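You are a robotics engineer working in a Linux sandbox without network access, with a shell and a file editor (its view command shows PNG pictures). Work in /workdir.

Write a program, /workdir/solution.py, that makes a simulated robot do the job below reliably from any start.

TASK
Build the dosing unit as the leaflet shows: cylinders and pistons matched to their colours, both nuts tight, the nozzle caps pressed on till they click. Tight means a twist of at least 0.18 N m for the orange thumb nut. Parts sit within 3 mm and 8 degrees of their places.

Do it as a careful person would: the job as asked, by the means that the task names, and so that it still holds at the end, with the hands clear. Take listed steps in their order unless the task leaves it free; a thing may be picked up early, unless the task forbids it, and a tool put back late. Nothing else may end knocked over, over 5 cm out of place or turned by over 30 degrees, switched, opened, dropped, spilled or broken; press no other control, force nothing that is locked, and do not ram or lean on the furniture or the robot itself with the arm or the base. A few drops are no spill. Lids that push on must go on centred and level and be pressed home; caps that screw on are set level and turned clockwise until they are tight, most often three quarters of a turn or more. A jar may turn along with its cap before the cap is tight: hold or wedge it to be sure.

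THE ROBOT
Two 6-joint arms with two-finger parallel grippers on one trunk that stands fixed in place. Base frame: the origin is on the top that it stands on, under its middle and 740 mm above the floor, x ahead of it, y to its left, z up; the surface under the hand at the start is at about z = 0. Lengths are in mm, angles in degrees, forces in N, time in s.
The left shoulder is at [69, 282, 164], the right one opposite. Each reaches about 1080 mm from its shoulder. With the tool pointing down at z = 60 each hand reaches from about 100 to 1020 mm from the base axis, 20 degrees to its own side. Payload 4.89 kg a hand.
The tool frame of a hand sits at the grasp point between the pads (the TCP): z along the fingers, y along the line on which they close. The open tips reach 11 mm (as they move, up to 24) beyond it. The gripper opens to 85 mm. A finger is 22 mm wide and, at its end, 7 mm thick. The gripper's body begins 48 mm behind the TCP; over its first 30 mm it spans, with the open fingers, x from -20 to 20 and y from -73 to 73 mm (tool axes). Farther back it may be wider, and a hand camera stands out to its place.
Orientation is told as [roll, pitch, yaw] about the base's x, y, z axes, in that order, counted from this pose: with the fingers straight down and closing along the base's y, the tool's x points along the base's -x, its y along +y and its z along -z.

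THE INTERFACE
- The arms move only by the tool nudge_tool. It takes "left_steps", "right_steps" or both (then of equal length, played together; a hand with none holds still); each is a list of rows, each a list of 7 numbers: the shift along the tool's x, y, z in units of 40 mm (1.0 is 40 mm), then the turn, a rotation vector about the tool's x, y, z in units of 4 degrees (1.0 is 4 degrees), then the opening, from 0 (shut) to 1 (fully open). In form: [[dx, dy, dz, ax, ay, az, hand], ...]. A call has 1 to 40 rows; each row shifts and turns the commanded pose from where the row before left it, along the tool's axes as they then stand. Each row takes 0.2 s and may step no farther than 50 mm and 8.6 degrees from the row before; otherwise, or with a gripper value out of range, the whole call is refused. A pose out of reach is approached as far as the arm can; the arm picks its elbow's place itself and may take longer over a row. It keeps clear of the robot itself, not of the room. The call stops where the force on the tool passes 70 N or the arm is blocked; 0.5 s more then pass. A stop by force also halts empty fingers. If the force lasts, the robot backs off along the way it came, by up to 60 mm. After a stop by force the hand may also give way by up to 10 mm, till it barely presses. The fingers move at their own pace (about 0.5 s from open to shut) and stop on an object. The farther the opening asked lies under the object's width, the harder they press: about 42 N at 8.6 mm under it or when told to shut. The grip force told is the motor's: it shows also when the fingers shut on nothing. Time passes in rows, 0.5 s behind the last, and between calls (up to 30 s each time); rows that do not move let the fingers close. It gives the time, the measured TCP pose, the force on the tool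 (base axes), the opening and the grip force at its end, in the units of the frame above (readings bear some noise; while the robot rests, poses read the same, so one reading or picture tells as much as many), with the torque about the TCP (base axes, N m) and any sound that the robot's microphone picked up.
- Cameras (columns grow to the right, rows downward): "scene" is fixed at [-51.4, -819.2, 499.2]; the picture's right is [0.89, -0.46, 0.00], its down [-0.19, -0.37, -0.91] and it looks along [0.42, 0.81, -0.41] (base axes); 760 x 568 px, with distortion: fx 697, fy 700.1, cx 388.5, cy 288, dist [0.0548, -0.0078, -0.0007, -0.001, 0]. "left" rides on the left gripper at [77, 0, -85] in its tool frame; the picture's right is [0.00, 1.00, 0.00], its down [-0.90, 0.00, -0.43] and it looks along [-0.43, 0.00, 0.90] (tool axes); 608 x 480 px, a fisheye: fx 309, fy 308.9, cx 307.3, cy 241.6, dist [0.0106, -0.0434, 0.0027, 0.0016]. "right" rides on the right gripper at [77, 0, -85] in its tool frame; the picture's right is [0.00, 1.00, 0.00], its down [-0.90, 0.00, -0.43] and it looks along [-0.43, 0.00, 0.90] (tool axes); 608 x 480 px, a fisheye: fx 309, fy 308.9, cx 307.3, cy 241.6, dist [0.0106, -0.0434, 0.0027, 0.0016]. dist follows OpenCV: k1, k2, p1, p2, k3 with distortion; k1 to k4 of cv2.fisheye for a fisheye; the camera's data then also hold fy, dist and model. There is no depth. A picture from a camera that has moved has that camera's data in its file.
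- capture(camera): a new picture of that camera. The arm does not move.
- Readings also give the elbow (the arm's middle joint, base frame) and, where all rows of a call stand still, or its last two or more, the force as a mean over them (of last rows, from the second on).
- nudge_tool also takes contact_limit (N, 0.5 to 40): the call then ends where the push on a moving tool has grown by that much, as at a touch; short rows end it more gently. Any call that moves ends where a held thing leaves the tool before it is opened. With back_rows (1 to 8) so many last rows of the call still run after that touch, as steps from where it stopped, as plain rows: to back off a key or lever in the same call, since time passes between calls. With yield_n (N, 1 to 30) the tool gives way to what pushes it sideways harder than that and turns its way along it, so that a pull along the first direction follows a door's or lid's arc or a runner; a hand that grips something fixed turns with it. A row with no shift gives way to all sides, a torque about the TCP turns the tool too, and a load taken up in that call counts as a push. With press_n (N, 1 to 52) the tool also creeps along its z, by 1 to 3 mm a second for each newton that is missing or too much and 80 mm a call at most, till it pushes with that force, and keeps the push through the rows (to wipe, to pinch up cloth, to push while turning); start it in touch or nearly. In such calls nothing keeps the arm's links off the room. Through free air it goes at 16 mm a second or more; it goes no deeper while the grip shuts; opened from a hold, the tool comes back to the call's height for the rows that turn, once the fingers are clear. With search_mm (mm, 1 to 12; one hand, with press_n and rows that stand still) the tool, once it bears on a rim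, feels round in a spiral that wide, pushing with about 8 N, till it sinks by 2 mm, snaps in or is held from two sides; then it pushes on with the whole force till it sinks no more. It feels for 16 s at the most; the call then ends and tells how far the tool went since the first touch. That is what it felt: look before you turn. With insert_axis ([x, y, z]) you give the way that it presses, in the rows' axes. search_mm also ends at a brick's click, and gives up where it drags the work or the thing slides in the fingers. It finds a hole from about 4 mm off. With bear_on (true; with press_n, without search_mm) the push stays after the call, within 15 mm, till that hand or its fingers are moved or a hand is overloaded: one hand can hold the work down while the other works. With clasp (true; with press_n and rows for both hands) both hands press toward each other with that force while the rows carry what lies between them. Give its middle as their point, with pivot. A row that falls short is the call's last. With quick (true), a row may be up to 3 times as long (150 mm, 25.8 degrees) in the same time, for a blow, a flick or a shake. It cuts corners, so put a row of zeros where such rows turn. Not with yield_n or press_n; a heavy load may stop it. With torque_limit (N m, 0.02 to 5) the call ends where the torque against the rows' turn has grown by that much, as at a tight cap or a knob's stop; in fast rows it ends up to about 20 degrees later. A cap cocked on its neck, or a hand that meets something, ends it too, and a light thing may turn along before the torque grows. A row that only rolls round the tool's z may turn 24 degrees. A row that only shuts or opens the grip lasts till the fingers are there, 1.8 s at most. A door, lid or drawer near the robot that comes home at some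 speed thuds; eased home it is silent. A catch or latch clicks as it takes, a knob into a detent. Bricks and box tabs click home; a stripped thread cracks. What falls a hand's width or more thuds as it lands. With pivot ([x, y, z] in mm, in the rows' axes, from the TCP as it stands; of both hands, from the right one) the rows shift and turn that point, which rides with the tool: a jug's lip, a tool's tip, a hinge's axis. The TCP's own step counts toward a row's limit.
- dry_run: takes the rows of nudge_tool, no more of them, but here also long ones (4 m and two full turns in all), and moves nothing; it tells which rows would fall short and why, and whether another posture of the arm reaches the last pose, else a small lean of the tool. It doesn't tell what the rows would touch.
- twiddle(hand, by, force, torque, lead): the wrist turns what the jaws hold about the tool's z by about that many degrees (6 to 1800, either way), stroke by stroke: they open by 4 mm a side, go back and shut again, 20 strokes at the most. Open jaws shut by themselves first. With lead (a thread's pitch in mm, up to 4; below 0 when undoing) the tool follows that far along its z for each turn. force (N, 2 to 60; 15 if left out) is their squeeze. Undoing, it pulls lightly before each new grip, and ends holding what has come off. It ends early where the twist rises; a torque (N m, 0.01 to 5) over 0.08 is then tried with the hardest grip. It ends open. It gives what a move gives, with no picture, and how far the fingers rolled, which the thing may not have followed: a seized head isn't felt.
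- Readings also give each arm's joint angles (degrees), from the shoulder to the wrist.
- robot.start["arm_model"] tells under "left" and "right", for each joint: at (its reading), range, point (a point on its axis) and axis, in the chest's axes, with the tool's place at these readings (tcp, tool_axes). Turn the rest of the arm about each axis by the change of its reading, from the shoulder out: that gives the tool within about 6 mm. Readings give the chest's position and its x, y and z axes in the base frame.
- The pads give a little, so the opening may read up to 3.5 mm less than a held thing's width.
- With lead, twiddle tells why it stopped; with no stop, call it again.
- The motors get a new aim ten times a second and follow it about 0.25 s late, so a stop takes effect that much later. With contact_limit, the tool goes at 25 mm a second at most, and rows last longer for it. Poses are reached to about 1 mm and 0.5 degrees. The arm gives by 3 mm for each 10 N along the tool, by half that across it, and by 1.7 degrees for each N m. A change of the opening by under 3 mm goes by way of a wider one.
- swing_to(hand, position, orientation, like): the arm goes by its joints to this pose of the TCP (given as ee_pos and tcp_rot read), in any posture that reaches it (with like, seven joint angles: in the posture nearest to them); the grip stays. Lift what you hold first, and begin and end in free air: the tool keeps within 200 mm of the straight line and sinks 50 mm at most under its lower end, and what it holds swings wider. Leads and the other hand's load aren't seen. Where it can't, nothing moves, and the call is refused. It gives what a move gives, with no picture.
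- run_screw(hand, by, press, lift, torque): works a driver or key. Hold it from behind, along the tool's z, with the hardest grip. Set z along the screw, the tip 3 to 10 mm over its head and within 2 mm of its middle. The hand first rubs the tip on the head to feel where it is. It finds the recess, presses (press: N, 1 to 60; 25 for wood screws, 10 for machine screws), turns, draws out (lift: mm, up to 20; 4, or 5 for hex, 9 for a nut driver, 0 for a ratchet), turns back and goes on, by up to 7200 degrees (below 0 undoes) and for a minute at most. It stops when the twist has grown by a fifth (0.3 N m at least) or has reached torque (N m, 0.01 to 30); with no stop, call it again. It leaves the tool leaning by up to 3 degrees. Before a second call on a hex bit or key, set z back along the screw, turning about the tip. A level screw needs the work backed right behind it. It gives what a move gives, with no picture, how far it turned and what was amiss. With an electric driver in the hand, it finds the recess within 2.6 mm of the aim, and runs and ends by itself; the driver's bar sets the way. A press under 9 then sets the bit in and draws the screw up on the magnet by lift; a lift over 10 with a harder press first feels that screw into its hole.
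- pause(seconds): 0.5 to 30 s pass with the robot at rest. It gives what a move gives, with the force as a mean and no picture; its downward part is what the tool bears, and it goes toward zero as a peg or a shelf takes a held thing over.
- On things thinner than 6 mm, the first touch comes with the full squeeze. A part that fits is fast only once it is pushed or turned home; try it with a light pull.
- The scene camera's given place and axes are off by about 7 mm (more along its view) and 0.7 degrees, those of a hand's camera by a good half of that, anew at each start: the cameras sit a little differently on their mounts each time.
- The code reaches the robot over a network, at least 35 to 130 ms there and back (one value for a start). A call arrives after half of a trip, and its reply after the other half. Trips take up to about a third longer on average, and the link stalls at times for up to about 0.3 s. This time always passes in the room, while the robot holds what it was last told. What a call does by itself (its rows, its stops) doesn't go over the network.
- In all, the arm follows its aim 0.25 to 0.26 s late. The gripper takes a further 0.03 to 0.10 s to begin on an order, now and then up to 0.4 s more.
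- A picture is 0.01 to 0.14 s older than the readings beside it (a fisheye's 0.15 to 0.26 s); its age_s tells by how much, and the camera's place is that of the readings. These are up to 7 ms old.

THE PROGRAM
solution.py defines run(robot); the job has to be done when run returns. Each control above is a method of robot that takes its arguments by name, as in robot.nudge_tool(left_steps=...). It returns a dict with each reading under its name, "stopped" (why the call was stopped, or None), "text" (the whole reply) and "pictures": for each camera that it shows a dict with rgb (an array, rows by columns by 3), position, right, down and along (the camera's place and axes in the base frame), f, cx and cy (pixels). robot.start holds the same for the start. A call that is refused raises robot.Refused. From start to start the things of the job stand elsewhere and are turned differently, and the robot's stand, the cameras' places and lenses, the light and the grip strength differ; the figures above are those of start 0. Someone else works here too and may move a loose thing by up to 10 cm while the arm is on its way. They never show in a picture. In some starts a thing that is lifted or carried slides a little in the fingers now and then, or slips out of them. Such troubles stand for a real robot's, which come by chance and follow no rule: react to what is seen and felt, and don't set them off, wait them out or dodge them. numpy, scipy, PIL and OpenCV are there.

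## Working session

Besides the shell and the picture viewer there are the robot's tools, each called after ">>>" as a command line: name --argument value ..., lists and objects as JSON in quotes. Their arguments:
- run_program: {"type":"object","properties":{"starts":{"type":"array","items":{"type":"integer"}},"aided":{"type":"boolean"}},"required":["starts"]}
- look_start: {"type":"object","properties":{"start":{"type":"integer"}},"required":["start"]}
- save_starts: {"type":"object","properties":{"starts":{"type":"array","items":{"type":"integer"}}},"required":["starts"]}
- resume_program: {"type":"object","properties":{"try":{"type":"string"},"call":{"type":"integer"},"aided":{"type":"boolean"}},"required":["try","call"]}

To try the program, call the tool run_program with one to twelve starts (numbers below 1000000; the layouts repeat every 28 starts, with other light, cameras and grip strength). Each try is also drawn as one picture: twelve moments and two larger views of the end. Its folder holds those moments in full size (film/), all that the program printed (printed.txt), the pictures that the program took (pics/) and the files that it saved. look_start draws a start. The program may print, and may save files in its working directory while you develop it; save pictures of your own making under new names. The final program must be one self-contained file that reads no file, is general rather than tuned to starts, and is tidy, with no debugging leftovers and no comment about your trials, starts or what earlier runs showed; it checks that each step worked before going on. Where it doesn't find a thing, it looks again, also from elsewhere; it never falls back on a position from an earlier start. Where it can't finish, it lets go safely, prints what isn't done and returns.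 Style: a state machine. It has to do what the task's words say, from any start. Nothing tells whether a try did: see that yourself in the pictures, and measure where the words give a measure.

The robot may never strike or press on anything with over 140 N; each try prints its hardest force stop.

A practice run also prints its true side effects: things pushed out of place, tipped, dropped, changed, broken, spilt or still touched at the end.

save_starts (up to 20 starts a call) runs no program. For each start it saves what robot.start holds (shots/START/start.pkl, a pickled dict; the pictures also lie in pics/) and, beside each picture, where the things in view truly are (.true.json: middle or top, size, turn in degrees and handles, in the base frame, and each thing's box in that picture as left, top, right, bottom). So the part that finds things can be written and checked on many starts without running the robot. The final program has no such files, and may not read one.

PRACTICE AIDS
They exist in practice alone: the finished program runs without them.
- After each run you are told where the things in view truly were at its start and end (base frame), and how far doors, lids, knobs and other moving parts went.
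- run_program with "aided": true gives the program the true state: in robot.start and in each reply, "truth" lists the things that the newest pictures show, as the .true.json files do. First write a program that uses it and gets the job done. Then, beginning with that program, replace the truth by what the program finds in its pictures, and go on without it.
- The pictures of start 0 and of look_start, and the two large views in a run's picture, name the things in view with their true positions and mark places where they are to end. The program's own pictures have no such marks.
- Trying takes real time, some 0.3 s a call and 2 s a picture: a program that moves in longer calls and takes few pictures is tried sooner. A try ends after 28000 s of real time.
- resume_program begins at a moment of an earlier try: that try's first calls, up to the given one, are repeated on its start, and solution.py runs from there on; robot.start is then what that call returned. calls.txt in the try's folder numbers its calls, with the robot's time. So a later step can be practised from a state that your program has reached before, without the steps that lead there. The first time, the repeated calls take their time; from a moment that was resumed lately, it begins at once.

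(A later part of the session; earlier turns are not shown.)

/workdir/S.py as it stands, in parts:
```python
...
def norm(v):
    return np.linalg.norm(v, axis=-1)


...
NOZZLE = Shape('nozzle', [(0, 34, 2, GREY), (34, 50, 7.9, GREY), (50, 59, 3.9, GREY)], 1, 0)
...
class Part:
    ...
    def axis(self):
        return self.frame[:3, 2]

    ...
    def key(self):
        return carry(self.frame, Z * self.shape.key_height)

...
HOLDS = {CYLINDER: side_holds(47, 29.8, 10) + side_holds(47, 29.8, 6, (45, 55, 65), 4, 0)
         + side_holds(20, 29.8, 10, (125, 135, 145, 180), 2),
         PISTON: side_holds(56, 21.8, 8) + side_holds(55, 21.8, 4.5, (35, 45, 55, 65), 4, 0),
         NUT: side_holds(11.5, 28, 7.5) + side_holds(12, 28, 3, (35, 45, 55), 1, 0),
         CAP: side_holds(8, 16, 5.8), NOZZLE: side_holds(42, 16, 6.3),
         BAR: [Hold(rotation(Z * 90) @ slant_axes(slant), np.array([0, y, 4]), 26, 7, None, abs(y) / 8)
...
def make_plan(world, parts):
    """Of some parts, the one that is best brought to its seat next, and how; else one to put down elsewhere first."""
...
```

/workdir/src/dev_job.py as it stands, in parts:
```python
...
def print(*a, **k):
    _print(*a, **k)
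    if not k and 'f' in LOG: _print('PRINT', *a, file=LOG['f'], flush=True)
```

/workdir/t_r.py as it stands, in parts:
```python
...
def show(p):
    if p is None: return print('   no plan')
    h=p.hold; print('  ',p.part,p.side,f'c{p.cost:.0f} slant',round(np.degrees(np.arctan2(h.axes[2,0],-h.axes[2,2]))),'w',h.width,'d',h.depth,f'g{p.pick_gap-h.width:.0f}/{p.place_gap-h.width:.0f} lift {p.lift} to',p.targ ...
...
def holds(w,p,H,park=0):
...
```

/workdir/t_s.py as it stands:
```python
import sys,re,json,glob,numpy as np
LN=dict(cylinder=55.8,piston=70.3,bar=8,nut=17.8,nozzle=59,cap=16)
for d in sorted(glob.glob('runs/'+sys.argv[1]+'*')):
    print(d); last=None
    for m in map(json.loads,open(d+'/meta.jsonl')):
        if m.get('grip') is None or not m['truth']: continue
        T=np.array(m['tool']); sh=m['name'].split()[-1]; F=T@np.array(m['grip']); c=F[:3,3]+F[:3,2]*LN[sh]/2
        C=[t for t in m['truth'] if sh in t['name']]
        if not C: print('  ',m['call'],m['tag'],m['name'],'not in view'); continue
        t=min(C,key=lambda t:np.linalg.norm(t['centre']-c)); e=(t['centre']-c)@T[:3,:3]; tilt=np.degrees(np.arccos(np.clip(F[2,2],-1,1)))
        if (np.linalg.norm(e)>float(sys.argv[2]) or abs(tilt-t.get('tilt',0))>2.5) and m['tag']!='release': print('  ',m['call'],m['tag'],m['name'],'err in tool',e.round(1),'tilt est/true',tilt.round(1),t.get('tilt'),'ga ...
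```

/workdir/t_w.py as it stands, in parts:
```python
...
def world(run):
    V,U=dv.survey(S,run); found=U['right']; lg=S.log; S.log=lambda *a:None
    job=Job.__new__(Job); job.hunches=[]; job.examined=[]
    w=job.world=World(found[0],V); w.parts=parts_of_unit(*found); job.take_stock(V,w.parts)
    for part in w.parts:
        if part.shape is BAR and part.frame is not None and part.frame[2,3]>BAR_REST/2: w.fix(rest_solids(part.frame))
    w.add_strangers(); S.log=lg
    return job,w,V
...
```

>>> run_program --starts '[2805,2809,2810,2812,2818,2820]' --aided true

```text
start 2805: the program crashed; ended at 182 s after 66 calls; force stops 0; side effects: none; picture: runs/021_start2805/film.png
truly, at the start (base frame, mm): red pump cylinder middle [322.0, 130.0, 28.0], turned 153.0 degrees; red piston middle [324.0, -128.0, 36.0], turned 11.0 degrees; filling nozzle middle [461.0, -85.0, 27.0], turned -62.0 degrees; green pump cylinder middle [385.0, 132.0, 28.0], turned 54.0 degrees; green piston middle [286.0, -175.0, 36.0], turned -44.0 degrees; filling nozzle middle [266.0, -360.0, 8.0], turned 92.0 degrees; yellow pump cylinder middle [336.0, 334.0, 28.0], turned 179.0 degrees; yellow piston middle [210.0, -132.0, 36.0], turned -93.0 degrees; filling nozzle middle [477.0, -307.0, 8.0], turned -38.0 degrees; black drive bar middle [240.0, 51.0, 16.0], turned -78.0 degrees; purple nozzle cap middle [161.0, -189.0, 8.0], turned -80.0 degrees; purple nozzle cap middle [234.0, -188.0, 8.0], turned 8.0 degrees; purple nozzle cap middle [225.0, -263.0, 8.0], turned -79.0 degrees; orange thumb nut middle [532.0, 276.0, 9.0], turned -80.0 degrees; orange thumb nut middle [316.0, 205.0, 9.0], turned -117.0 degrees; leaflet middle [621.0, -49.0, 133.0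], turned -89.0 degrees
truly, at the end (base frame, mm): red pump cylinder middle [322.0, 130.0, 28.0], turned 153.0 degrees; red piston middle [324.0, -128.0, 36.0], turned 11.0 degrees; filling nozzle middle [461.0, -85.0, 27.0], turned -62.0 degrees; green pump cylinder middle [385.0, 132.0, 28.0], turned 54.0 degrees; green piston middle [286.0, -175.0, 36.0], turned -44.0 degrees; filling nozzle middle [266.0, -360.0, 8.0], turned 92.0 degrees; yellow pump cylinder middle [336.0, 334.0, 28.0], turned 179.0 degrees; yellow piston middle [210.0, -132.0, 36.0], turned -93.0 degrees; filling nozzle middle [477.0, -307.0, 8.0], turned -38.0 degrees; black drive bar middle [240.0, 51.0, 16.0], turned -78.0 degrees; purple nozzle cap middle [161.0, -189.0, 8.0], turned -80.0 degrees; purple nozzle cap middle [234.0, -188.0, 8.0], turned 8.0 degrees; purple nozzle cap middle [225.0, -263.0, 8.0], turned -79.0 degrees; orange thumb nut middle [532.0, 276.0, 9.0], turned -80.0 degrees; orange thumb nut middle [316.0, 205.0, 9.0], turned -117.0 degrees; leaflet middle [621.0, -49.0, 133.0], turned -89.0 degrees
no grip was found for the nozzle
no grip was found for the nozzle
Traceback (most recent call last):
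  File "solution.py", line 2043, in run
    Job(robot).run()
    ~~~~~~~~~~~~~~^^
  File "solution.py", line 1670, in run
    state = state()
  File "solution.py", line 2062, in g
    out = f(self)
  File "solution.py", line 1886, in find
    shift = SECOND_LOOKS[-1 - self.tours[wanted[0].shape] % len(SECOND_LOOKS)]
                                         ~~~~~~^^^
IndexError: list index out of range

start 2809: the program ran to its end; ended at 979 s after 336 calls; force stops 0; side effects: none; picture: runs/021_start2809/film.png
truly, at the start (base frame, mm): red pump cylinder middle [491.0, 298.0, 28.0], turned 142.0 degrees; red piston middle [275.0, -69.0, 36.0], turned -130.0 degrees; filling nozzle middle [439.0, 56.0, 8.0], turned 161.0 degrees; green pump cylinder middle [368.0, 170.0, 28.0], turned 97.0 degrees; green piston middle [437.0, -206.0, 36.0], turned 166.0 degrees; filling nozzle middle [192.0, -276.0, 8.0], turned -67.0 degrees; yellow pump cylinder middle [549.0, 199.0, 28.0], turned 10.0 degrees; yellow piston middle [141.0, -194.0, 36.0], turned -29.0 degrees; filling nozzle middle [284.0, -364.0, 8.0], turned -131.0 degrees; black drive bar middle [187.0, 29.0, 16.0], turned -105.0 degrees; purple nozzle cap middle [442.0, -304.0, 8.0], turned 19.0 degrees; purple nozzle cap middle [139.0, -132.0, 8.0], turned -121.0 degrees; orange thumb nut middle [416.0, 282.0, 9.0], turned -77.0 degrees; orange thumb nut middle [313.0, 244.0, 9.0], turned 109.0 degrees; leaflet middle [586.0, -60.0, 133.0], turned -90.0 degrees; grey parts block middle [334.0, -291.0, 14.0], turned -93.0 degrees
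truly, at the end (base frame, mm): red pump cylinder middle [376.0, -6.0, 40.0], turned 96.0 degrees; red piston middle [376.0, -6.0, 58.0], turned -84.0 degrees; filling nozzle middle [307.0, -114.0, 62.0], turned 55.0 degrees; green pump cylinder middle [375.0, -59.0, 40.0], turned 69.0 degrees; green piston middle [375.0, -59.0, 58.0], turned 178.0 degrees; filling nozzle middle [307.0, -5.0, 62.0], turned 110.0 degrees; yellow pump cylinder middle [374.0, -114.0, 40.0], turned -111.0 degrees; yellow piston middle [375.0, -114.0, 58.0], turned -43.0 degrees; filling nozzle middle [307.0, -60.0, 62.0], turned 42.0 degrees; black drive bar middle [375.0, -60.0, 91.0], turned -90.0 degrees; purple nozzle cap middle [307.0, -5.0, 90.0], turned 63.0 degrees; purple nozzle cap middle [307.0, -114.0, 90.0], turned 71.0 degrees; purple nozzle cap middle [307.0, -60.0, 90.0], turned -136.0 degrees; orange thumb nut middle [375.0, -158.0, 104.0], turned 171.0 degrees; orange thumb nut middle [375.0, 38.0, 104.0], turned 7.0 degrees; worn roller middle [377.0, -470.0, 11.0], turned 90.0 degrees
The dosing unit is built.

start 2810: the program ran to its end; ended at 935 s after 316 calls; force stops 0; side effects: none; picture: runs/021_start2810/film.png
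truly, at the start (base frame, mm): red pump cylinder middle [385.0, 116.0, 28.0], turned -141.0 degrees; red piston middle [500.0, -179.0, 36.0], turned 169.0 degrees; filling nozzle middle [306.0, -213.0, 8.0], turned 0.0 degrees; green pump cylinder middle [206.0, 79.0, 28.0], turned -78.0 degrees; green piston middle [494.0, -286.0, 36.0], turned -11.0 degrees; filling nozzle middle [230.0, -129.0, 8.0], turned -91.0 degrees; yellow pump cylinder middle [369.0, 222.0, 28.0], turned -20.0 degrees; yellow piston middle [252.0, -312.0, 36.0], turned 170.0 degrees; filling nozzle middle [327.0, -35.0, 8.0], turned -164.0 degrees; black drive bar middle [270.0, 11.0, 16.0], turned -91.0 degrees; purple nozzle cap middle [473.0, 93.0, 8.0], turned 47.0 degrees; purple nozzle cap middle [513.0, -108.0, 8.0], turned -118.0 degrees; purple nozzle cap middle [162.0, -205.0, 8.0], turned -78.0 degrees; orange thumb nut middle [503.0, -31.0, 9.0], turned 33.0 degrees; orange thumb nut middle [582.0, 215.0, 9.0], turned -114.0 degrees; leaflet middle [636.0, -60.0, 133.0], turned -90.0 degrees
truly, at the end (base frame, mm): red pump cylinder middle [425.0, -6.0, 40.0], turned -157.0 degrees; red piston middle [425.0, -6.0, 58.0], turned -177.0 degrees; filling nozzle middle [357.0, -6.0, 62.0], turned -177.0 degrees; green pump cylinder middle [426.0, -60.0, 40.0], turned -78.0 degrees; green piston middle [426.0, -60.0, 58.0], turned 19.0 degrees; filling nozzle middle [357.0, -59.0, 62.0], turned 0.0 degrees; yellow pump cylinder middle [425.0, -113.0, 40.0], turned -49.0 degrees; yellow piston middle [425.0, -113.0, 58.0], turned -160.0 degrees; filling nozzle middle [357.0, -114.0, 62.0], turned 176.0 degrees; black drive bar middle [425.0, -60.0, 91.0], turned -90.0 degrees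; purple nozzle cap middle [357.0, -59.0, 90.0], turned 1.0 degrees; purple nozzle cap middle [357.0, -114.0, 90.0], turned -148.0 degrees; purple nozzle cap middle [357.0, -6.0, 90.0], turned -82.0 degrees; orange thumb nut middle [425.0, 38.0, 104.0], turned -37.0 degrees; orange thumb nut middle [425.0, -158.0, 104.0], turned 80.0 degrees; worn roller middle [427.0, -470.0, 11.0], turned 90.0 degrees
The dosing unit is built.

start 2812: the program ran to its end; ended at 1034 s after 375 calls; force stops 0; side effects: none; picture: runs/021_start2812/film.png
truly, at the start (base frame, mm): red pump cylinder middle [261.0, 108.0, 28.0], turned 149.0 degrees; red piston middle [327.0, -139.0, 36.0], turned -115.0 degrees; filling nozzle middle [283.0, -369.0, 8.0], turned 34.0 degrees; green pump cylinder middle [318.0, 122.0, 28.0], turned 112.0 degrees; green piston middle [154.0, -354.0, 36.0], turned 12.0 degrees; filling nozzle middle [470.0, -280.0, 8.0], turned 36.0 degrees; yellow pump cylinder middle [606.0, 175.0, 28.0], turned 68.0 degrees; yellow piston middle [164.0, -216.0, 36.0], turned 108.0 degrees; filling nozzle middle [120.0, -267.0, 8.0], turned -87.0 degrees; black drive bar middle [271.0, -65.0, 16.0], turned -87.0 degrees; purple nozzle cap middle [136.0, -93.0, 8.0], turned -176.0 degrees; purple nozzle cap middle [194.0, -119.0, 8.0], turned -98.0 degrees; purple nozzle cap middle [324.0, -303.0, 8.0], turned 50.0 degrees; orange thumb nut middle [361.0, 185.0, 9.0], turned -129.0 degrees; orange thumb nut middle [425.0, 265.0, 9.0], turned 47.0 degrees; leaflet middle [615.0, -106.0, 133.0], turned -88.0 degrees
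truly, at the end (base frame, mm): red pump cylinder middle [426.0, -56.0, 40.0], turned 135.0 degrees; red piston middle [426.0, -56.0, 58.0], turned -86.0 degrees; filling nozzle middle [357.0, -110.0, 62.0], turned 14.0 degrees; green pump cylinder middle [425.0, -111.0, 40.0], turned 97.0 degrees; green piston middle [425.0, -110.0, 58.0], turned -5.0 degrees; filling nozzle middle [357.0, -55.0, 62.0], turned 113.0 degrees; yellow pump cylinder middle [425.0, -163.0, 40.0], turned 67.0 degrees; yellow piston middle [425.0, -163.0, 58.0], turned 125.0 degrees; filling nozzle middle [358.0, -164.0, 62.0], turned 11.0 degrees; black drive bar middle [426.0, -109.0, 91.0], turned -90.0 degrees; purple nozzle cap middle [357.0, -55.0, 90.0], turned 155.0 degrees; purple nozzle cap middle [358.0, -164.0, 90.0], turned -127.0 degrees; purple nozzle cap middle [357.0, -110.0, 90.0], turned 121.0 degrees; orange thumb nut middle [425.0, -12.0, 104.0], turned 128.0 degrees; orange thumb nut middle [425.0, -208.0, 104.0], turned -75.0 degrees; worn roller middle [427.0, -520.0, 11.0], turned 90.0 degrees
transfer: the right arm was stopped on its way up: stopped in row 7 (right hand): the held thing left the tool; the commanded pose is now the measured one
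transfer: the right arm was stopped on its way up: stopped in row 7 (right hand): the held thing left the tool; the commanded pose is now the measured one
The dosing unit is built.

start 2818: the program ran to its end; ended at 940 s after 338 calls; force stops 0; side effects: none; picture: runs/021_start2818/film.png
truly, at the start (base frame, mm): red pump cylinder middle [332.0, 170.0, 28.0], turned 124.0 degrees; red piston middle [297.0, -75.0, 36.0], turned -68.0 degrees; filling nozzle middle [489.0, -198.0, 8.0], turned -75.0 degrees; green pump cylinder middle [451.0, 254.0, 28.0], turned 13.0 degrees; green piston middle [295.0, -326.0, 36.0], turned 169.0 degrees; filling nozzle middle [475.0, -244.0, 8.0], turned -75.0 degrees; yellow pump cylinder middle [412.0, 118.0, 28.0], turned 43.0 degrees; yellow piston middle [463.0, 106.0, 36.0], turned 96.0 degrees; filling nozzle middle [154.0, -152.0, 8.0], turned 143.0 degrees; black drive bar middle [218.0, -19.0, 16.0], turned -91.0 degrees; purple nozzle cap middle [262.0, -288.0, 8.0], turned -80.0 degrees; purple nozzle cap middle [504.0, -114.0, 8.0], turned 117.0 degrees; purple nozzle cap middle [248.0, -232.0, 8.0], turned -81.0 degrees; orange thumb nut middle [500.0, -34.0, 9.0], turned 63.0 degrees; orange thumb nut middle [277.0, 105.0, 9.0], turned -66.0 degrees; leaflet middle [636.0, -60.0, 133.0], turned -90.0 degrees
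truly, at the end (base frame, mm): red pump cylinder middle [425.0, -6.0, 40.0], turned 93.0 degrees; red piston middle [425.0, -6.0, 58.0], turned -70.0 degrees; filling nozzle middle [357.0, -60.0, 62.0], turned 81.0 degrees; green pump cylinder middle [425.0, -59.0, 40.0], turned -32.0 degrees; green piston middle [425.0, -60.0, 58.0], turned -162.0 degrees; filling nozzle middle [357.0, -6.0, 62.0], turned 7.0 degrees; yellow pump cylinder middle [425.0, -114.0, 40.0], turned 28.0 degrees; yellow piston middle [425.0, -114.0, 58.0], turned 79.0 degrees; filling nozzle middle [357.0, -114.0, 62.0], turned 12.0 degrees; black drive bar middle [426.0, -60.0, 91.0], turned -90.0 degrees; purple nozzle cap middle [357.0, -114.0, 90.0], turned -65.0 degrees; purple nozzle cap middle [357.0, -6.0, 90.0], turned 117.0 degrees; purple nozzle cap middle [357.0, -60.0, 90.0], turned -80.0 degrees; orange thumb nut middle [425.0, -158.0, 104.0], turned -10.0 degrees; orange thumb nut middle [425.0, 38.0, 104.0], turned -156.0 degrees; worn roller middle [427.0, -470.0, 11.0], turned 90.0 degrees
The dosing unit is built.

start 2820: the program ran to its end; ended at 1114 s after 410 calls; force stops 0; side effects: none; picture: runs/021_start2820/film.png
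truly, at the start (base frame, mm): red pump cylinder middle [205.0, 130.0, 28.0], turned -92.0 degrees; red piston middle [330.0, 36.0, 36.0], turned 28.0 degrees; filling nozzle middle [238.0, -224.0, 8.0], turned 37.0 degrees; green pump cylinder middle [180.0, 65.0, 28.0], turned 19.0 degrees; green piston middle [306.0, -126.0, 36.0], turned -138.0 degrees; filling nozzle middle [341.0, -272.0, 8.0], turned -148.0 degrees; yellow pump cylinder middle [407.0, 238.0, 28.0], turned -9.0 degrees; yellow piston middle [199.0, -90.0, 36.0], turned 179.0 degrees; filling nozzle middle [479.0, -212.0, 8.0], turned 11.0 degrees; black drive bar middle [264.0, 111.0, 16.0], turned -86.0 degrees; purple nozzle cap middle [219.0, -287.0, 8.0], turned -138.0 degrees; purple nozzle cap middle [314.0, -58.0, 8.0], turned -113.0 degrees; purple nozzle cap middle [257.0, -131.0, 8.0], turned -87.0 degrees; orange thumb nut middle [300.0, 277.0, 9.0], turned 117.0 degrees; orange thumb nut middle [512.0, 307.0, 9.0], turned -160.0 degrees; leaflet middle [616.0, 30.0, 133.0], turned -89.0 degrees
truly, at the end (base frame, mm): red pump cylinder middle [425.0, 95.0, 40.0], turned -92.0 degrees; red piston middle [425.0, 95.0, 58.0], turned 4.0 degrees; filling nozzle middle [357.0, 94.0, 62.0], turned 140.0 degrees; green pump cylinder middle [424.0, 40.0, 40.0], turned 35.0 degrees; green piston middle [425.0, 40.0, 58.0], turned -124.0 degrees; filling nozzle middle [357.0, 40.0, 62.0], turned -77.0 degrees; yellow pump cylinder middle [425.0, -14.0, 40.0], turned -20.0 degrees; yellow piston middle [425.0, -14.0, 58.0], turned 164.0 degrees; filling nozzle middle [357.0, -14.0, 62.0], turned 115.0 degrees; black drive bar middle [425.0, 40.0, 91.0], turned -90.0 degrees; purple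 nozzle cap middle [357.0, 40.0, 90.0], turned -108.0 degrees; purple nozzle cap middle [357.0, 94.0, 90.0], turned -84.0 degrees; purple nozzle cap middle [357.0, -14.0, 90.0], turned -72.0 degrees; orange thumb nut middle [425.0, 138.0, 104.0], turned -10.0 degrees; orange thumb nut middle [425.0, -58.0, 104.0], turned 85.0 degrees; blue rotor disc middle [397.0, -450.0, 4.0], turned 90.0 degrees
insert: the yellow cylinder does not go into its place
transfer: the right arm did not get through: stopped in row 33 (right hand): the held thing left the tool; the commanded pose is now the measured one
the nozzle is not where it was seen
The dosing unit is built.
```

```bash
cd /workdir; grep -v "^   lead\|^      " runs/021_start2805/log.txt | tail -22 | cut -c1-150; cat > t_e7.py <<'E'
import t_w
from t_r import *
job,w,V=t_w.world('021_start2805')
p=[p for p in w.parts if p.shape is NOZZLE and p.frame is not None and p.axis[2]>.5][0]; print(p.key,p.axis); p.cramped=True
print([(s[0][:3,3].round().tolist(),s[1].round().tolist()) for s in w.strangers if norm(s[0][:2,3]-p.key[:2])<120])
holds(w,p,HOLDS[NOZZLE][:11])
show(make_plan(w,[p]))
E
timeout 400 python3 t_e7.py
```

```text
   red cylinder (array([321.5 , 129.84,  39.15]), array([ 0., -0.,  1.]))
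   yellow piston (array([ 210.44, -131.54,   55.6 ]), array([0., 0., 1.]))
   green piston (array([ 286.46, -175.05,   55.6 ]), array([ 0., -0.,  1.]))
   red piston (array([ 323.93, -127.85,   55.6 ]), array([ 0., -0.,  1.]))
   drive bar (array([240.11,  51.73,  15.53]), array([-0.,  0.,  1.]))
   nut (array([315.55, 205.24,  11.7 ]), array([ 0., -0.,  1.]))
   nut (array([531.77, 275.71,  11.7 ]), array([0., 0., 1.]))
   nozzle (array([ 278.58, -359.84,    7.9 ]), array([1.  , 0.03, 0.  ]))
   nozzle (array([ 469.99, -317.24,    7.9 ]), array([-0.6, -0.8,  0. ]))
   nozzle (array([455.21, -83.9 ,  38.79]), array([-0.42,  0.08,  0.9 ]))
   cap (array([ 225.42, -262.01,    7.8 ]), array([ 0., -0.,  1.]))
   cap (array([ 234.25, -187.79,    7.8 ]), array([0., 0., 1.]))
   cap (array([ 161.1 , -188.86,    7.8 ]), array([0., 0., 1.]))
PRINT no grip was found for the nozzle
   (choose took 13s cpu)
** find done t149 call 57
** find done t165 call 63
== t165 call 63 nozzle [456.09 -86.86  37.34] right c18 slant 75 g14/8 lift 3.0 to [420.  287.    7.9]
recheck nozzle 0.26 [454.99 -85.27  38.86] [-0.36  0.23  0.9 ]
   other 1.04 [451.61 -83.28  42.03] [ 0.01 -0.02  1.  ]
PRINT no grip was found for the nozzle
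   (choose took 13s cpu)
[455.21 -83.9   38.79] [-0.42  0.08  0.9 ]
[]
left slant 0 at 42.0 d 6.3 4.4 {'f': 4.4}
right slant 0 at 42.0 d 6.3 4.4 {'f': 4.4}
left slant 15 at 42.0 d 6.3 4.2 {'f': 4.2}
right slant 15 at 42.0 d 6.3 4.2 {'f': 4.2}
left slant -15 at 42.0 d 6.3 4.2 {'f': 4.2}
right slant -15 at 42.0 d 6.3 4.2 {'f': 4.2}
left slant 25 at 42.0 d 6.3 4.1 {'f': 4.1}
right slant 25 at 42.0 d 6.3 4.1 {'f': 4.1}
left slant -25 at 42.0 d 6.3 4.1 {'f': 4.1}
right slant -25 at 42.0 d 6.3 4.1 {'f': 4.1}
left slant 35 at 42.0 d 6.3 4.8 {'f': 4.8}
right slant 35 at 42.0 d 6.3 4.8 {'f': 4.8}
left slant -35 at 42.0 d 6.3 4.8 {'f': 4.8}
right slant -35 at 42.0 d 6.3 4.8 {'f': 4.8}
left slant 45 at 42.0 d 6.3 4.6 {'f': 4.6}
right slant 45 at 42.0 d 6.3 4.6 {'f': 4.6}
left slant -45 at 42.0 d 6.3 -2.1 {'f': 2.5, 'b': -2.1}
right slant -45 at 42.0 d 6.3 -2.1 {'f': 2.5, 'b': -2.1}
left slant 55 at 42.0 d 6.3 4.4 {'f': 4.4}
right slant 55 at 42.0 d 6.3 4.4 {'f': 4.4}
left slant -55 at 42.0 d 6.3 -0.1 {'f': -0.1, 'b': -26.5}
right slant -55 at 42.0 d 6.3 -0.1 {'f': -0.1, 'b': -26.5}
   no plan
```

```bash
cd /workdir && grep -n -A14 "== .*yellow cylinder" runs/021_start2820/log.txt | grep -v "   lead" | cut -c1-170 | head -44; python3 t_s.py 021_start2820 2.5 | head
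```

```text
37:== t90 call 50 yellow cylinder [406.81 238.5   39.15] left c2 slant 0 g14/8 lift 0.0 to [424.96 -13.92  12.  ]
38-recheck yellow cylinder 1.23 [406.62 238.37  39.15] [0. 0. 1.]
39-   hold yellow cylinder [-0.17  0.15 -2.57] 0.75 1.7
40-insert yellow cylinder nudge 0 0 height 2.7 lift 0.0 off [ 0.27 -0.67] 
41-   hold yellow cylinder [-0.29  0.38 -2.15] 0.61 1.7
42-    66 nudge_tool stopped in row 16 (left hand): the force on the tool changed by as much as was asked; the commanded pose now l [424.7, -14.5, 74.7] 29.5 
43-insert yellow cylinder nudge 0 0 height 2.7 lift 0.0 off [ 0.1  -0.79] 
44-   hold yellow cylinder [-0.16  0.26 -2.45] 0.58 1.7
45-    70 nudge_tool stopped in row 8 (left hand): the force on the tool changed by as much as was asked; the commanded pose now li [425.7, -14.2, 88.6] 29.5 
46-insert yellow cylinder nudge 2.5 0 height 16.6 lift 0.0 off [ 0.72 -0.86] 
47-   hold yellow cylinder [-0.22  0.15 -2.43] 0.72 1.7
48-    75 nudge_tool stopped in row 16 (left hand): the force on the tool changed by as much as was asked; the commanded pose now l [423.7, -12.9, 74.6] 29.5 
49-insert yellow cylinder nudge -2.5 0 height 2.6 lift 0.0 off [-0.53  0.73] 
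50-   hold yellow cylinder [-0.17  0.19 -2.44] 0.65 1.7
51-    80 nudge_tool stopped in row 16 (left hand): the force on the tool changed by as much as was asked; the commanded pose now l [425.5, -13.8, 74.6] 29.5 
--
78:== t257 call 134 yellow cylinder [406.48 238.9   39.18] right c4 slant 0 g14/8 lift 0.0 to [195. -10.   0.]
79-recheck yellow cylinder 0.85 [406.37 238.71  39.21] [0.   0.01 1.  ]
80-   other 1.05 [406.43 238.76  39.15] [0. 0. 1.]
81-insert yellow cylinder nudge 0 0 height 0.1 lift 0.0 off [0.11 0.18] 
82-recheck yellow cylinder 1.0 [195.   -10.43  39.15] [0. 0. 1.]
83:== t293 call 151 yellow cylinder [195.   -10.43  39.15] right c2 slant 0 g14/8 lift 0.0 to [424.96 -13.92  12.  ]
84-recheck yellow cylinder 0.89 [194.88 -10.35  39.15] [0. 0. 1.]
85-insert yellow cylinder nudge 0 0 height -0.0 lift 0.0 off [0.19 0.07] 
86-   seat yellow cylinder shift [0.14 0.49 0.4 ] share 0.74 True
87-== t317 call 165 yellow piston [198.74 -89.5   55.6 ] right c4 slant 0 g14/8 lift 3.0 to [424.96 -13.92  22.  ]
88-recheck yellow piston 1.09 [198.59 -90.2   55.6 ] [ 0. -0.  1.]
89-insert yellow piston nudge 0 0 height 2.3 lift 3.0 off [-0.8  -0.53] 
90-   seat yellow piston shift [-0.29  0.05 -0.59] share 0.79 True
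91-== t344 call 180 green piston [ 306.27 -125.69   55.6 ] right c4 slant 0 g14/8 lift 3.0 to [424.93  40.08  22.  ]
92-recheck green piston 1.04 [ 306.37 -125.91   55.6 ] [ 0. -0.  1.]
93-insert green piston nudge 0 0 height 3.6 lift 3.0 off [ 0.11 -0.09] 
94-   seat green piston shift [-0.07  0.29 -0.77] share 0.87 True
95-== t373 call 198 red piston [329.93  36.25  55.6 ] left c6 slant 0 g14/8 lift 3.0 to [424.91  94.08  22.  ]
96-recheck red piston 1.07 [329.61  36.09  55.6 ] [ 0. -0.  1.]
97-   hold red piston [-0.09  0.08 -3.13] 0.73 2.0
runs/021_start2820
   60 check_hold yellow cylinder err in tool [-0.1 -0.6  2.8] tilt est/true 0.3 0 gap 29.5
   64 check_hold yellow cylinder err in tool [-0.2 -0.4  2.6] tilt est/true 0.1 0 gap 29.5
   67 check_hold yellow cylinder err in tool [-0.2 -0.2  2.6] tilt est/true 0.1 0 gap 29.5
   71 check_hold yellow cylinder err in tool [-0.4 -0.1  2.5] tilt est/true 0.4 0 gap 29.5
   76 check_hold yellow cylinder err in tool [ 0.3 -0.   2.5] tilt est/true 0.4 0 gap 29.5
   81 check_hold yellow cylinder err in tool [-0.2  0.2  2.5] tilt est/true 0.2 0 gap 29.5
   85 check_hold yellow cylinder err in tool [-0.7  0.1  2.4] tilt est/true 0.1 0 gap 29.5
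   89 check_hold yellow cylinder err in tool [-0.1  0.6  2.6] tilt est/true 0.5 1 gap 29.5
   95 recover yellow cylinder err in tool [-0.4  0.1  2.6] tilt est/true 0.1 1 gap 29.5
```

```bash
cd /workdir && ls && wc -l src/*.py && cat src/m8_job.py
```

```text
S.py
bases.pkl
build.py
cal007.npy
cal007_0.npy
cal007_10.npy
cal007_m1.npy
cal007_m2.npy
cal_new.pkl
dv.py
ed.py
fake.py
geo.py
lay.py
lib0.py
old
pics
runs
shots
solution.py
src
start0
t7.py
t_a.py
t_b.py
t_c.py
t_c2.py
t_c3.py
t_cal.py
t_cal2.py
t_cal3.py
t_d.py
t_e1.py
t_e2.py
t_e3.py
t_e4.py
t_e5.py
t_e6.py
t_e7.py
t_f.py
t_g0.py
t_g1.py
t_g2.py
t_g3.py
t_h.py
t_h2.py
t_i.py
t_i2.py
t_i3.py
t_j.py
t_k.py
t_k2.py
t_m.py
t_mem.py
t_n.py
t_n2.py
t_p.py
t_q.py
t_q2.py
t_q2b.py
t_q3.py
t_q4.py
t_q5.py
t_q6.py
t_r.py
t_s.py
t_t.py
t_v.py
t_w.py
t_w2.py
t_z.py
t_z2.py
util.py
v
x.py
y.py
    27 src/dev_band.py
    49 src/dev_job.py
     9 src/dev_log.py
    33 src/dev_probe.py
    31 src/dev_probe2.py
    14 src/dev_probe3.py
    65 src/dev_survey.py
   188 src/m0_geometry.py
   116 src/m1_camera.py
   151 src/m2_edges.py
   244 src/m3_shapes.py
   339 src/m4_finding.py
   168 src/m5_world.py
   136 src/m6_arm.py
   278 src/m7_planning.py
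   423 src/m8_job.py
  2271 total


# ---------------------------------------------------------------- the job

OUTLOOKS = [((330, -370, 330), 0), ((470, -340, 330), 0), ((470, -110, 330), 0), ((290, -90, 330), 0),
            ((210, -150, 330), -120)]  # of the right hand: place and yaw
RING_LOOKS = [((0, 0, 240), -90, 0), ((0, 0, 150), -90, 0), ((-10, 0, 140), 0, 0), ((0, 0, 150), 90, 0),
              ((-80, 0, 190), 0, 30), ((-80, 0, 330), 0, 0)]  # from the middle ring: place, yaw and tilt
SECOND_LOOKS = [np.array(shift) for shift in ((0.0, 0, 0), (-35, 30, 10), (25, -35, 20))]
NUDGES = [(0, 0), (0, 0), (2.5, 0), (-2.5, 0), (0, 2), (0, -2), (4.5, 0), (-4.5, 0)]  # along the pads and across them
MOST_TRIES = 8
NUT_TWIST, THREAD_PITCH = 0.3, 1.0


def mirrored(side, frame):
    return MIRROR[side] @ frame @ MIRROR[side]


def centred(grip, hold):
    """A part's frame in the tool's, once the closing fingers have drawn it square between them."""
    square = rotation(np.degrees(np.cross(grip[:3, :3] @ hold.axes[:, 1], Y))) @ grip[:3, :3]
    return pose(carry(grip, hold.point) * [1, 0, 1] - square @ hold.point, square)


def probing(travel):
    """Depths for a way down that is slow at its start and its end."""
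    depths = [0.0]
    while depths[-1] < travel:
        depths.append(min(travel, depths[-1] + (3 if 10 < depths[-1] < travel - 7 else 1.2)))
    return depths[1:] + [travel]


class Job:
    """The state machine: each state is a method that gives the next state, and the last gives None."""

    def __init__(self, robot):
        readings = dict(robot.start)
        self.arms = {side: Arm(robot, side, readings) for side in SIDES}
        self.world = self.plan = None
        self.grip = None  # the frame of the held part in the tool's
        self.source = None  # where the held part was taken from
        self.hunches = []  # (part, place): where a missing part was last seen, or half seen
        self.examined = []  # places that have had a close look
        self.tours = collections.Counter()  # how often the table was searched for each shape

    def run(self):
        state = self.survey
        while state:
            try:
                state = state()
            except Setback as setback:
                print(f'{state.__name__}: {setback}')
                state = self.finish if state in (self.survey, self.let_go) else self.recover

    # ------------------------------------------------------------ what several states share

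    @property
    def arm(self):
        return self.arms[self.plan.side]

    @property
    def part(self):
        return self.plan.part

    @property
    def step(self):
        """The parts that are left of the leaflet's present step; but first those that have to make room for it."""
        loose = self.world.loose
        return [part for part in loose if part.cramped and part.tries < 4] or [part for part in loose if part.shape is loose[0].shape]

    @property
    def live_hunches(self):
        """The hunches that may lead to a missing part of the present step."""
        kinds = [(part.shape, part.colour) for part in self.step if part.frame is None]
        return [hunch for hunch in self.hunches if (hunch[0].shape, hunch[0].colour) in kinds]

    @property
    def pick_pose(self):
        return grip_pose(self.part.frame @ self.plan.turn, self.plan.hold)

    @property
    def height(self):
        """How far the held part is above its target."""
        return (self.arm.tool @ self.grip)[2, 3] - self.plan.target.frame[2, 3]

    @property
    def holding(self):
        return self.grip is not None and self.arm.opening == 0 and abs(self.arm.gap - self.plan.hold.width) < 3

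    @property
    def bound_for_seat(self):
        return norm(self.plan.target.frame[:3, 3] - self.part.seat[:3, 3]) < 1

    def room(self, arm, without=None):
        other = self.arms[SIDES[arm.side]]
        return Room(arm.side, self.world.solids(without), solve_joints(other.side, other.tool, slack=180))

    def travel(self, arm, goal, load=None):
        """Takes an arm to a tool pose, clear of all that is known; tells whether there was a way."""
        spheres = None if load is None else carry_spheres(self.grip, load.shape.spheres)
        stations = self.room(arm, load).route(arm.aim, goal, max(arm.gap, arm.opening * FULL_GAP), spheres)
        if stations:
            arm.sweep(stations)
        return bool(stations)

    def make_way(self, side, park=PARKS[0]):
        """Parks the arm that is not on this side."""
        other = self.arms[SIDES[side]]
        goal = tool_pose(other.side, park)
        if apart(other.tool, goal)[0] > 10 and not self.travel(other, goal):
            raise Setback(f'the {other.side} arm has no free way to its resting place')

    def look_from(self, side, goals):
        """A list with the view from the first of some tool poses that an arm can get to; empty if there is none."""
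        arm, room = self.arms[side], Room(side, self.world.solids(), PARKS[0])
        for goal in goals:
            if room.clearance(goal, FULL_GAP) > 10:
                self.make_way(side)
                arm.opening = 1.0
                if self.travel(arm, goal):
                    return [arm.look()]
        return []

    def look_round(self, place):
        """Close views of a place from a few sides."""
        views, point = [], place + 10 * Z
        for side in sorted(SIDES, key=lambda side: norm(place - carry(MIRROR[side], ARM_FOOT))):
            for yaw in (-90, 90, 0, 135, -135):
                goals = [pointing_down(place * [1, 1, 0] + ahead * heading(yaw) + Z * height, yaw)
                         for height in (130, 200, 280) for ahead in (45, -10, -70)]
                if len(views) < 3:
                    views += self.look_from(side, [goal for goal in goals
                                                   if not self.world.screens.hide(point, (goal @ CAMERA_MOUNT)[:3, 3])])
        return views

    def hover(self):
        """Brings the hand over the place where it is to grip."""
        self.make_way(self.plan.side, self.plan.park)
        self.arm.opening = self.plan.pick_gap / FULL_GAP
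        if not self.travel(self.arm, shifted(self.pick_pose, Z * HOVER)):
            raise Setback(f'the {self.arm.side} arm has no free way to the {self.part}')

    def check_hold(self):
        """Makes sure that the part is still held, and notes how far it has slid between the fingers.

        One picture tells that well only if the part has hung the same way up since it was gripped.
        """
        if not self.holding:
            raise Setback(f'the {self.part} has slipped out of the fingers')
        view = self.arm.look()
        frame = view.tool @ self.grip
        first_down = -frame[:3, :3] @ self.source[2, :3]
        ways = unit(np.linspace(first_down, -Z, 1 + int(angle_between(first_down, -Z) / 18)))
        slide = sight_slide(self.part, frame, ways, view, self.world.known(self.part))
        if slide is not None:
            self.grip = inverse(view.tool) @ shifted(frame, slide)
            if len(ways) > 1 and self.bound_for_seat and len(self.part.failures) < 2:
                raise Setback(f'the {self.part} has shifted in the fingers')

    def take_stock(self, views, wanted, enough=CLEAR_MATCH):
        """Gives a frame to each of some missing parts that the views show, and notes what they only hint at."""
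        world, leads = self.world, {}
        for part in sorted(wanted, key=lambda part: part.shape is NOZZLE):
            kind = part.shape, part.colour
            if kind not in leads:
                leads[kind] = search_bar(views, world) if part.shape is BAR else search(*kind, views, world)
            taken = Solids(TRUNK + [solid for other in world.parts for solid in other.solids])
            for mark, frame in leads[kind]:
                key = carry(frame, Z * part.shape.key_height)
                if taken.distances(key[None]).min() < 0.6 * part.shape.radius:
                    continue
                log('   lead', part, round(mark, 2), key, frame[:3, 2])  # DEV
                if mark > enough:
                    world.put(part, frame)
                    part.doubtful = mark < CLEAR_MATCH
                    break
                known = self.examined + [place for _, place in self.hunches]
                if mark > FAINT_MATCH and all(norm(key - place) > 40 for place in known):
                    self.hunches.append((part, key))

    def lose(self, part, place):
        part.frame = None
        self.hunches.insert(0, (part, place * [1, 1, 0] + Z * self.world.floor_at(place)))

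    def judge_seat(self, part, views, fastened):
        """Notes whether the views show a part home in its seat, or part of the way in."""
        height = sight_in_seat(part, views, self.world)
        if height is not None:
            part.frame = shifted(part.seat, Z * max(0, height))
            part.seated = height < 2.5 and (fastened or part.shape is not NUT)
            if part.seated:
                self.world.fix(part.solids)
        return height is not None

    # ------------------------------------------------------------ the states

    def survey(self):
        """Looks the table over with both hands, finds the base and calibrates the cameras on its rings."""
        for arm in self.arms.values():
            arm.rise(400 - arm.tool[2, 3])
            arm.swing(tool_pose(arm.side, PARKS[0]))
        views = []
        for arm in self.arms.values():
            own, found = [], None
            for shift in SECOND_LOOKS:
                own += [arm.look_from(mirrored(arm.side, pointing_down(place + shift, yaw))) for place, yaw in OUTLOOKS]
                rings = [numbers for numbers, _ in filter(None, map(find_rings, own))]
                if rings:
                    centre = pose(np.median(rings, axis=0)[:3])
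                    for place, yaw, tilt in RING_LOOKS:
                        look = pose(place + shift / 3, rotation(Z * yaw) @ rotation(-Y * tilt) @ TOOL_DOWN)
                        own.append(arm.look_from(centre @ mirrored(arm.side, look)))
                    found = calibrate(arm.eye, own)
                if found:
                    break
            arm.swing(tool_pose(arm.side, PARKS[0]))
            if not found:
                raise Setback('the base with its three rings was not found')
            views += own
        for view in views:
            view.update()
        world = self.world = World(found[0], views)
        world.parts = parts_of_unit(*found)
        self.take_stock(views, world.parts)
        for part in world.parts:
            if part.shape is BAR and part.frame is not None and part.frame[2, 3] > BAR_REST / 2:
                world.fix(rest_solids(part.frame))
        world.add_strangers()
        for part, place in list(self.hunches):
            if part.frame is None and world.is_cramped(place):
                self.take_stock(self.look_round(place), [part])
        for part in world.parts:
            part.cramped = part.frame is not None and world.is_cramped(part.key)
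        return self.choose

    def choose(self):
        """Picks a part of the leaflet's present step, and plans how to move it."""
        self.plan = None
        if not self.step or any(part.tries >= MOST_TRIES for part in self.step):
            return self.finish
        known = [part for part in self.step if part.frame is not None]
        if self.live_hunches or (not known and self.tours[self.step[0].shape] < len(SECOND_LOOKS)):
            return self.find
        if not known:
            print(f'the {self.step[0]} was not found')
            return self.finish
        self.plan = make_plan(self.world, known)
        if self.plan is None:
            print(f'no grip was found for the {known[0]}')
            known[0].tries += 2
            known[0].bumps = []
            self.lose(known[0], known[0].key)
            return self.find
        self.part.tries += 1
        return self.approach

    def find(self):
        """Looks for the step's missing parts: closely where there is a hunch, else all over the table."""
        wanted = [part for part in self.step if part.frame is None]
        if self.live_hunches:
            hunch = self.live_hunches[0]
            self.hunches = [other for other in self.hunches if other is not hunch]
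            self.examined.append(hunch[1])
            views = self.look_round(hunch[1])
        else:
            shift = SECOND_LOOKS[-1 - self.tours[wanted[0].shape] % len(SECOND_LOOKS)]
            self.tours[wanted[0].shape] += 1
            self.examined = []
            views = [view for side in SIDES for place, yaw in OUTLOOKS
                     for view in self.look_from(side, [mirrored(side, pointing_down(place + shift, yaw))])]
        for part in wanted:
            near = witnesses(views, carry(part.seat, Z * part.shape.length), self.world.screens, most=3)
            if part.near_seat and near:
                self.judge_seat(part, near, fastened=False)
        last_resort = len(views) <= 3 and self.tours[wanted[0].shape] > 0
        self.take_stock(views, [part for part in wanted if part.frame is None], GOOD_MATCH if last_resort else CLEAR_MATCH)
        return self.choose

    def approach(self):
        """Brings the hand over the part, and makes sure that it lies as it was thought to."""
        arm, part, plan, planned = self.arm, self.part, self.plan, self.pick_pose
        self.hover()
        if norm(part.frame[:2, 3] - part.seat[:2, 3]) < 1:
            return self.grasp
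        views = witnesses([arm.look()], part.summit, self.world.screens)
        if not views:
            views = witnesses(self.look_round(part.key), part.summit, self.world.screens)
            self.hover()
        if views and not recheck(part, views, self.world):
            print(f'the {part} is not where it was seen')
            self.lose(part, part.key)
            self.take_stock(views, [part], SURE_MATCH)
            return self.choose
        shift, turn = apart(planned, self.pick_pose)
        if turn > 15 or shift > 15 or self.room(arm, part).shaft(self.pick_pose, plan.pick_gap) < LEAST_CLEARANCE / 2:
            return self.choose
        return self.grasp

    def grasp(self):
        """Lowers the fingers round the part and shuts them."""
        arm, part, plan, goal = self.arm, self.part, self.plan, self.pick_pose
        above = shifted(goal, Z * (HOVER - 15))
        arm.line_to(above)
        arm.settle(above, 1.2)
        if arm.feel_down(np.linspace(0, HOVER - 15, 10)[1:], 5) and arm.tool[2, 3] > goal[2, 3] + 2:
            part.bumps += [box(arm.tool @ pose((0, side * (arm.gap / 2 + 3.5), finger_reach(arm.gap))), (-8, -3, -3), (8, 3, 3))
                           for side in (1, -1)]
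            raise Setback(f'the fingers met something on their way down to the {part}')
        arm.settle(goal, 1.3)
        arm.open_to(0)
        if abs(arm.gap - plan.hold.width) > 3:
            raise Setback(f'the fingers shut to {arm.gap:.0f} mm instead of holding the {part}')
        self.grip = centred(inverse(arm.tool) @ part.frame @ plan.turn, plan.hold)
        self.source = arm.tool @ self.grip
        arm.look()  # DEV
        return self.insert if norm(self.source[:2, 3] - plan.target.frame[:2, 3]) < 3 else self.transfer

    def transfer(self):
        """Carries the part over its target."""
        arm, target = self.arm, self.plan.target
        arm.rise(HOVER)
        over = shifted(target.frame, Z * (target.mouth + 25 - target.frame[2, 3])) @ inverse(self.grip)
        if not self.travel(arm, over, self.part):
            raise Setback(f'there is no free way to carry the {self.part}')
        self.check_hold()
        return self.insert

    def insert(self):
        """Lowers the part into its place; where it meets a rim, tries again a little to the side."""
        arm, part, plan, target = self.arm, self.part, self.plan, self.plan.target
        entry = target.mouth + 3 - target.frame[2, 3]
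        enough = 7 if self.bound_for_seat and part.shape is NUT else plan.lift + 2.5
        part.near_seat |= self.bound_for_seat
        above = self.height > entry
        if above and arm.feel_down(np.linspace(0, self.height - entry, 7)[1:], 5):
            if self.bound_for_seat:
                raise Setback(f'the {part} met something above its place')
            return self.release
        for number, (along, aside) in enumerate(NUDGES):
            if number or above:
                nudge = aside * arm.tool[:3, 1] + along * np.cross(arm.tool[:3, 1], Z)
                arm.settle(shifted(target.frame, nudge * [1, 1, 0] + Z * entry) @ inverse(self.grip), 0.9, self.grip[:3, 3])
            arm.feel_down(probing(self.height - (plan.lift or -6)), target.push)
            log('insert', part, 'nudge', along, aside, 'height', round(self.height, 1), 'lift', plan.lift, 'off', (arm.tool @ self.grip)[:2, 3] - target.frame[:2, 3], arm.heard)  # DEV
            snapped = 'snap' in arm.heard
            if not self.holding or not (snapped or self.height < enough):
                self.check_hold()
            if snapped or self.height < enough or not self.bound_for_seat:
                return self.tighten if self.bound_for_seat and part.shape is NUT else self.release
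            arm.rise(entry - self.height)
        raise Setback(f'the {part} does not go into its place')

    def tighten(self):
        """Runs the nut down its stud till the twist rises."""
        arm, home = self.arm, self.plan.target.frame @ inverse(self.grip)
        for _ in range(6):
            stopped = arm.call('twiddle', hand=arm.side, by=1800, force=15, torque=NUT_TWIST, lead=THREAD_PITCH)
            arm.opening = arm.gap / FULL_GAP
            if stopped:
                break
            arm.line_to(pose(home[:3, 3] + Z * max(1.5, self.height), arm.tool[:3, :3]))
        if not stopped or 'torque asked' not in stopped:
            raise Setback(f'the nut did not get tight: {stopped or "it keeps turning"}')
        return self.release

    def release(self):
        """Lets go, draws back and looks whether the part stays where it belongs."""
        arm, part, plan = self.arm, self.part, self.plan
        arm.open_to(plan.place_gap)
        self.grip, part.frame, part.bumps = None, plan.target.frame, []
        part.cramped &= self.world.is_cramped(part.key)
        arm.rise(HOVER)
        view = arm.look()
        if not self.bound_for_seat:
            if not recheck(part, [view], self.world):
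                self.lose(part, part.key)
                self.take_stock([view], [part], SURE_MATCH)
        elif not self.judge_seat(part, [view], fastened=True) or not part.seated:
            place = part.key
            if not self.judge_seat(part, self.look_round(place), fastened=True):
                print(f'the {part} did not stay in its place')
                self.lose(part, place)
        return self.choose

    def recover(self):
        """After a setback: takes a part that is still held back to where it came from."""
        if self.plan is None:
            self.step[0].tries += 2
            return self.choose
        plan = self.plan
        self.arm.look()  # DEV
        self.part.failures.append((plan.side, self.arm.tool))
        if self.holding and norm(self.source[:2, 3] - plan.target.frame[:2, 3]) > 3:
            self.plan = plan._replace(target=Target(self.source, self.source[2, 3], 0, 4), lift=0, place_gap=plan.pick_gap)
            return self.transfer
        return self.let_go

    def let_go(self):
        """Opens the hand, draws it back, and notes that the part has to be looked for."""
        arm, part = self.arm, self.part
        place = part.key if self.grip is None and part.frame is not None else arm.tool[:3, 3]
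        if self.holding:
            arm.feel_down(np.arange(4, arm.tool[2, 3], 4.0), 4)
        arm.open_to(self.plan.pick_gap)
        self.grip = None
        self.lose(part, place)
        arm.rise(HOVER)
        return self.choose

    def finish(self):
        """Takes both hands away and tells what is not done."""
        for side in SIDES if self.world else ():
            try:
                self.make_way(side)
            except Setback as setback:
                print(setback)
        left = [str(part) for part in self.world.loose] if self.world else ['all parts']
        print('Not done: ' + ', '.join(left) if left else 'The dosing unit is built.')
        return None


def run(robot):
    Job(robot).run()
```

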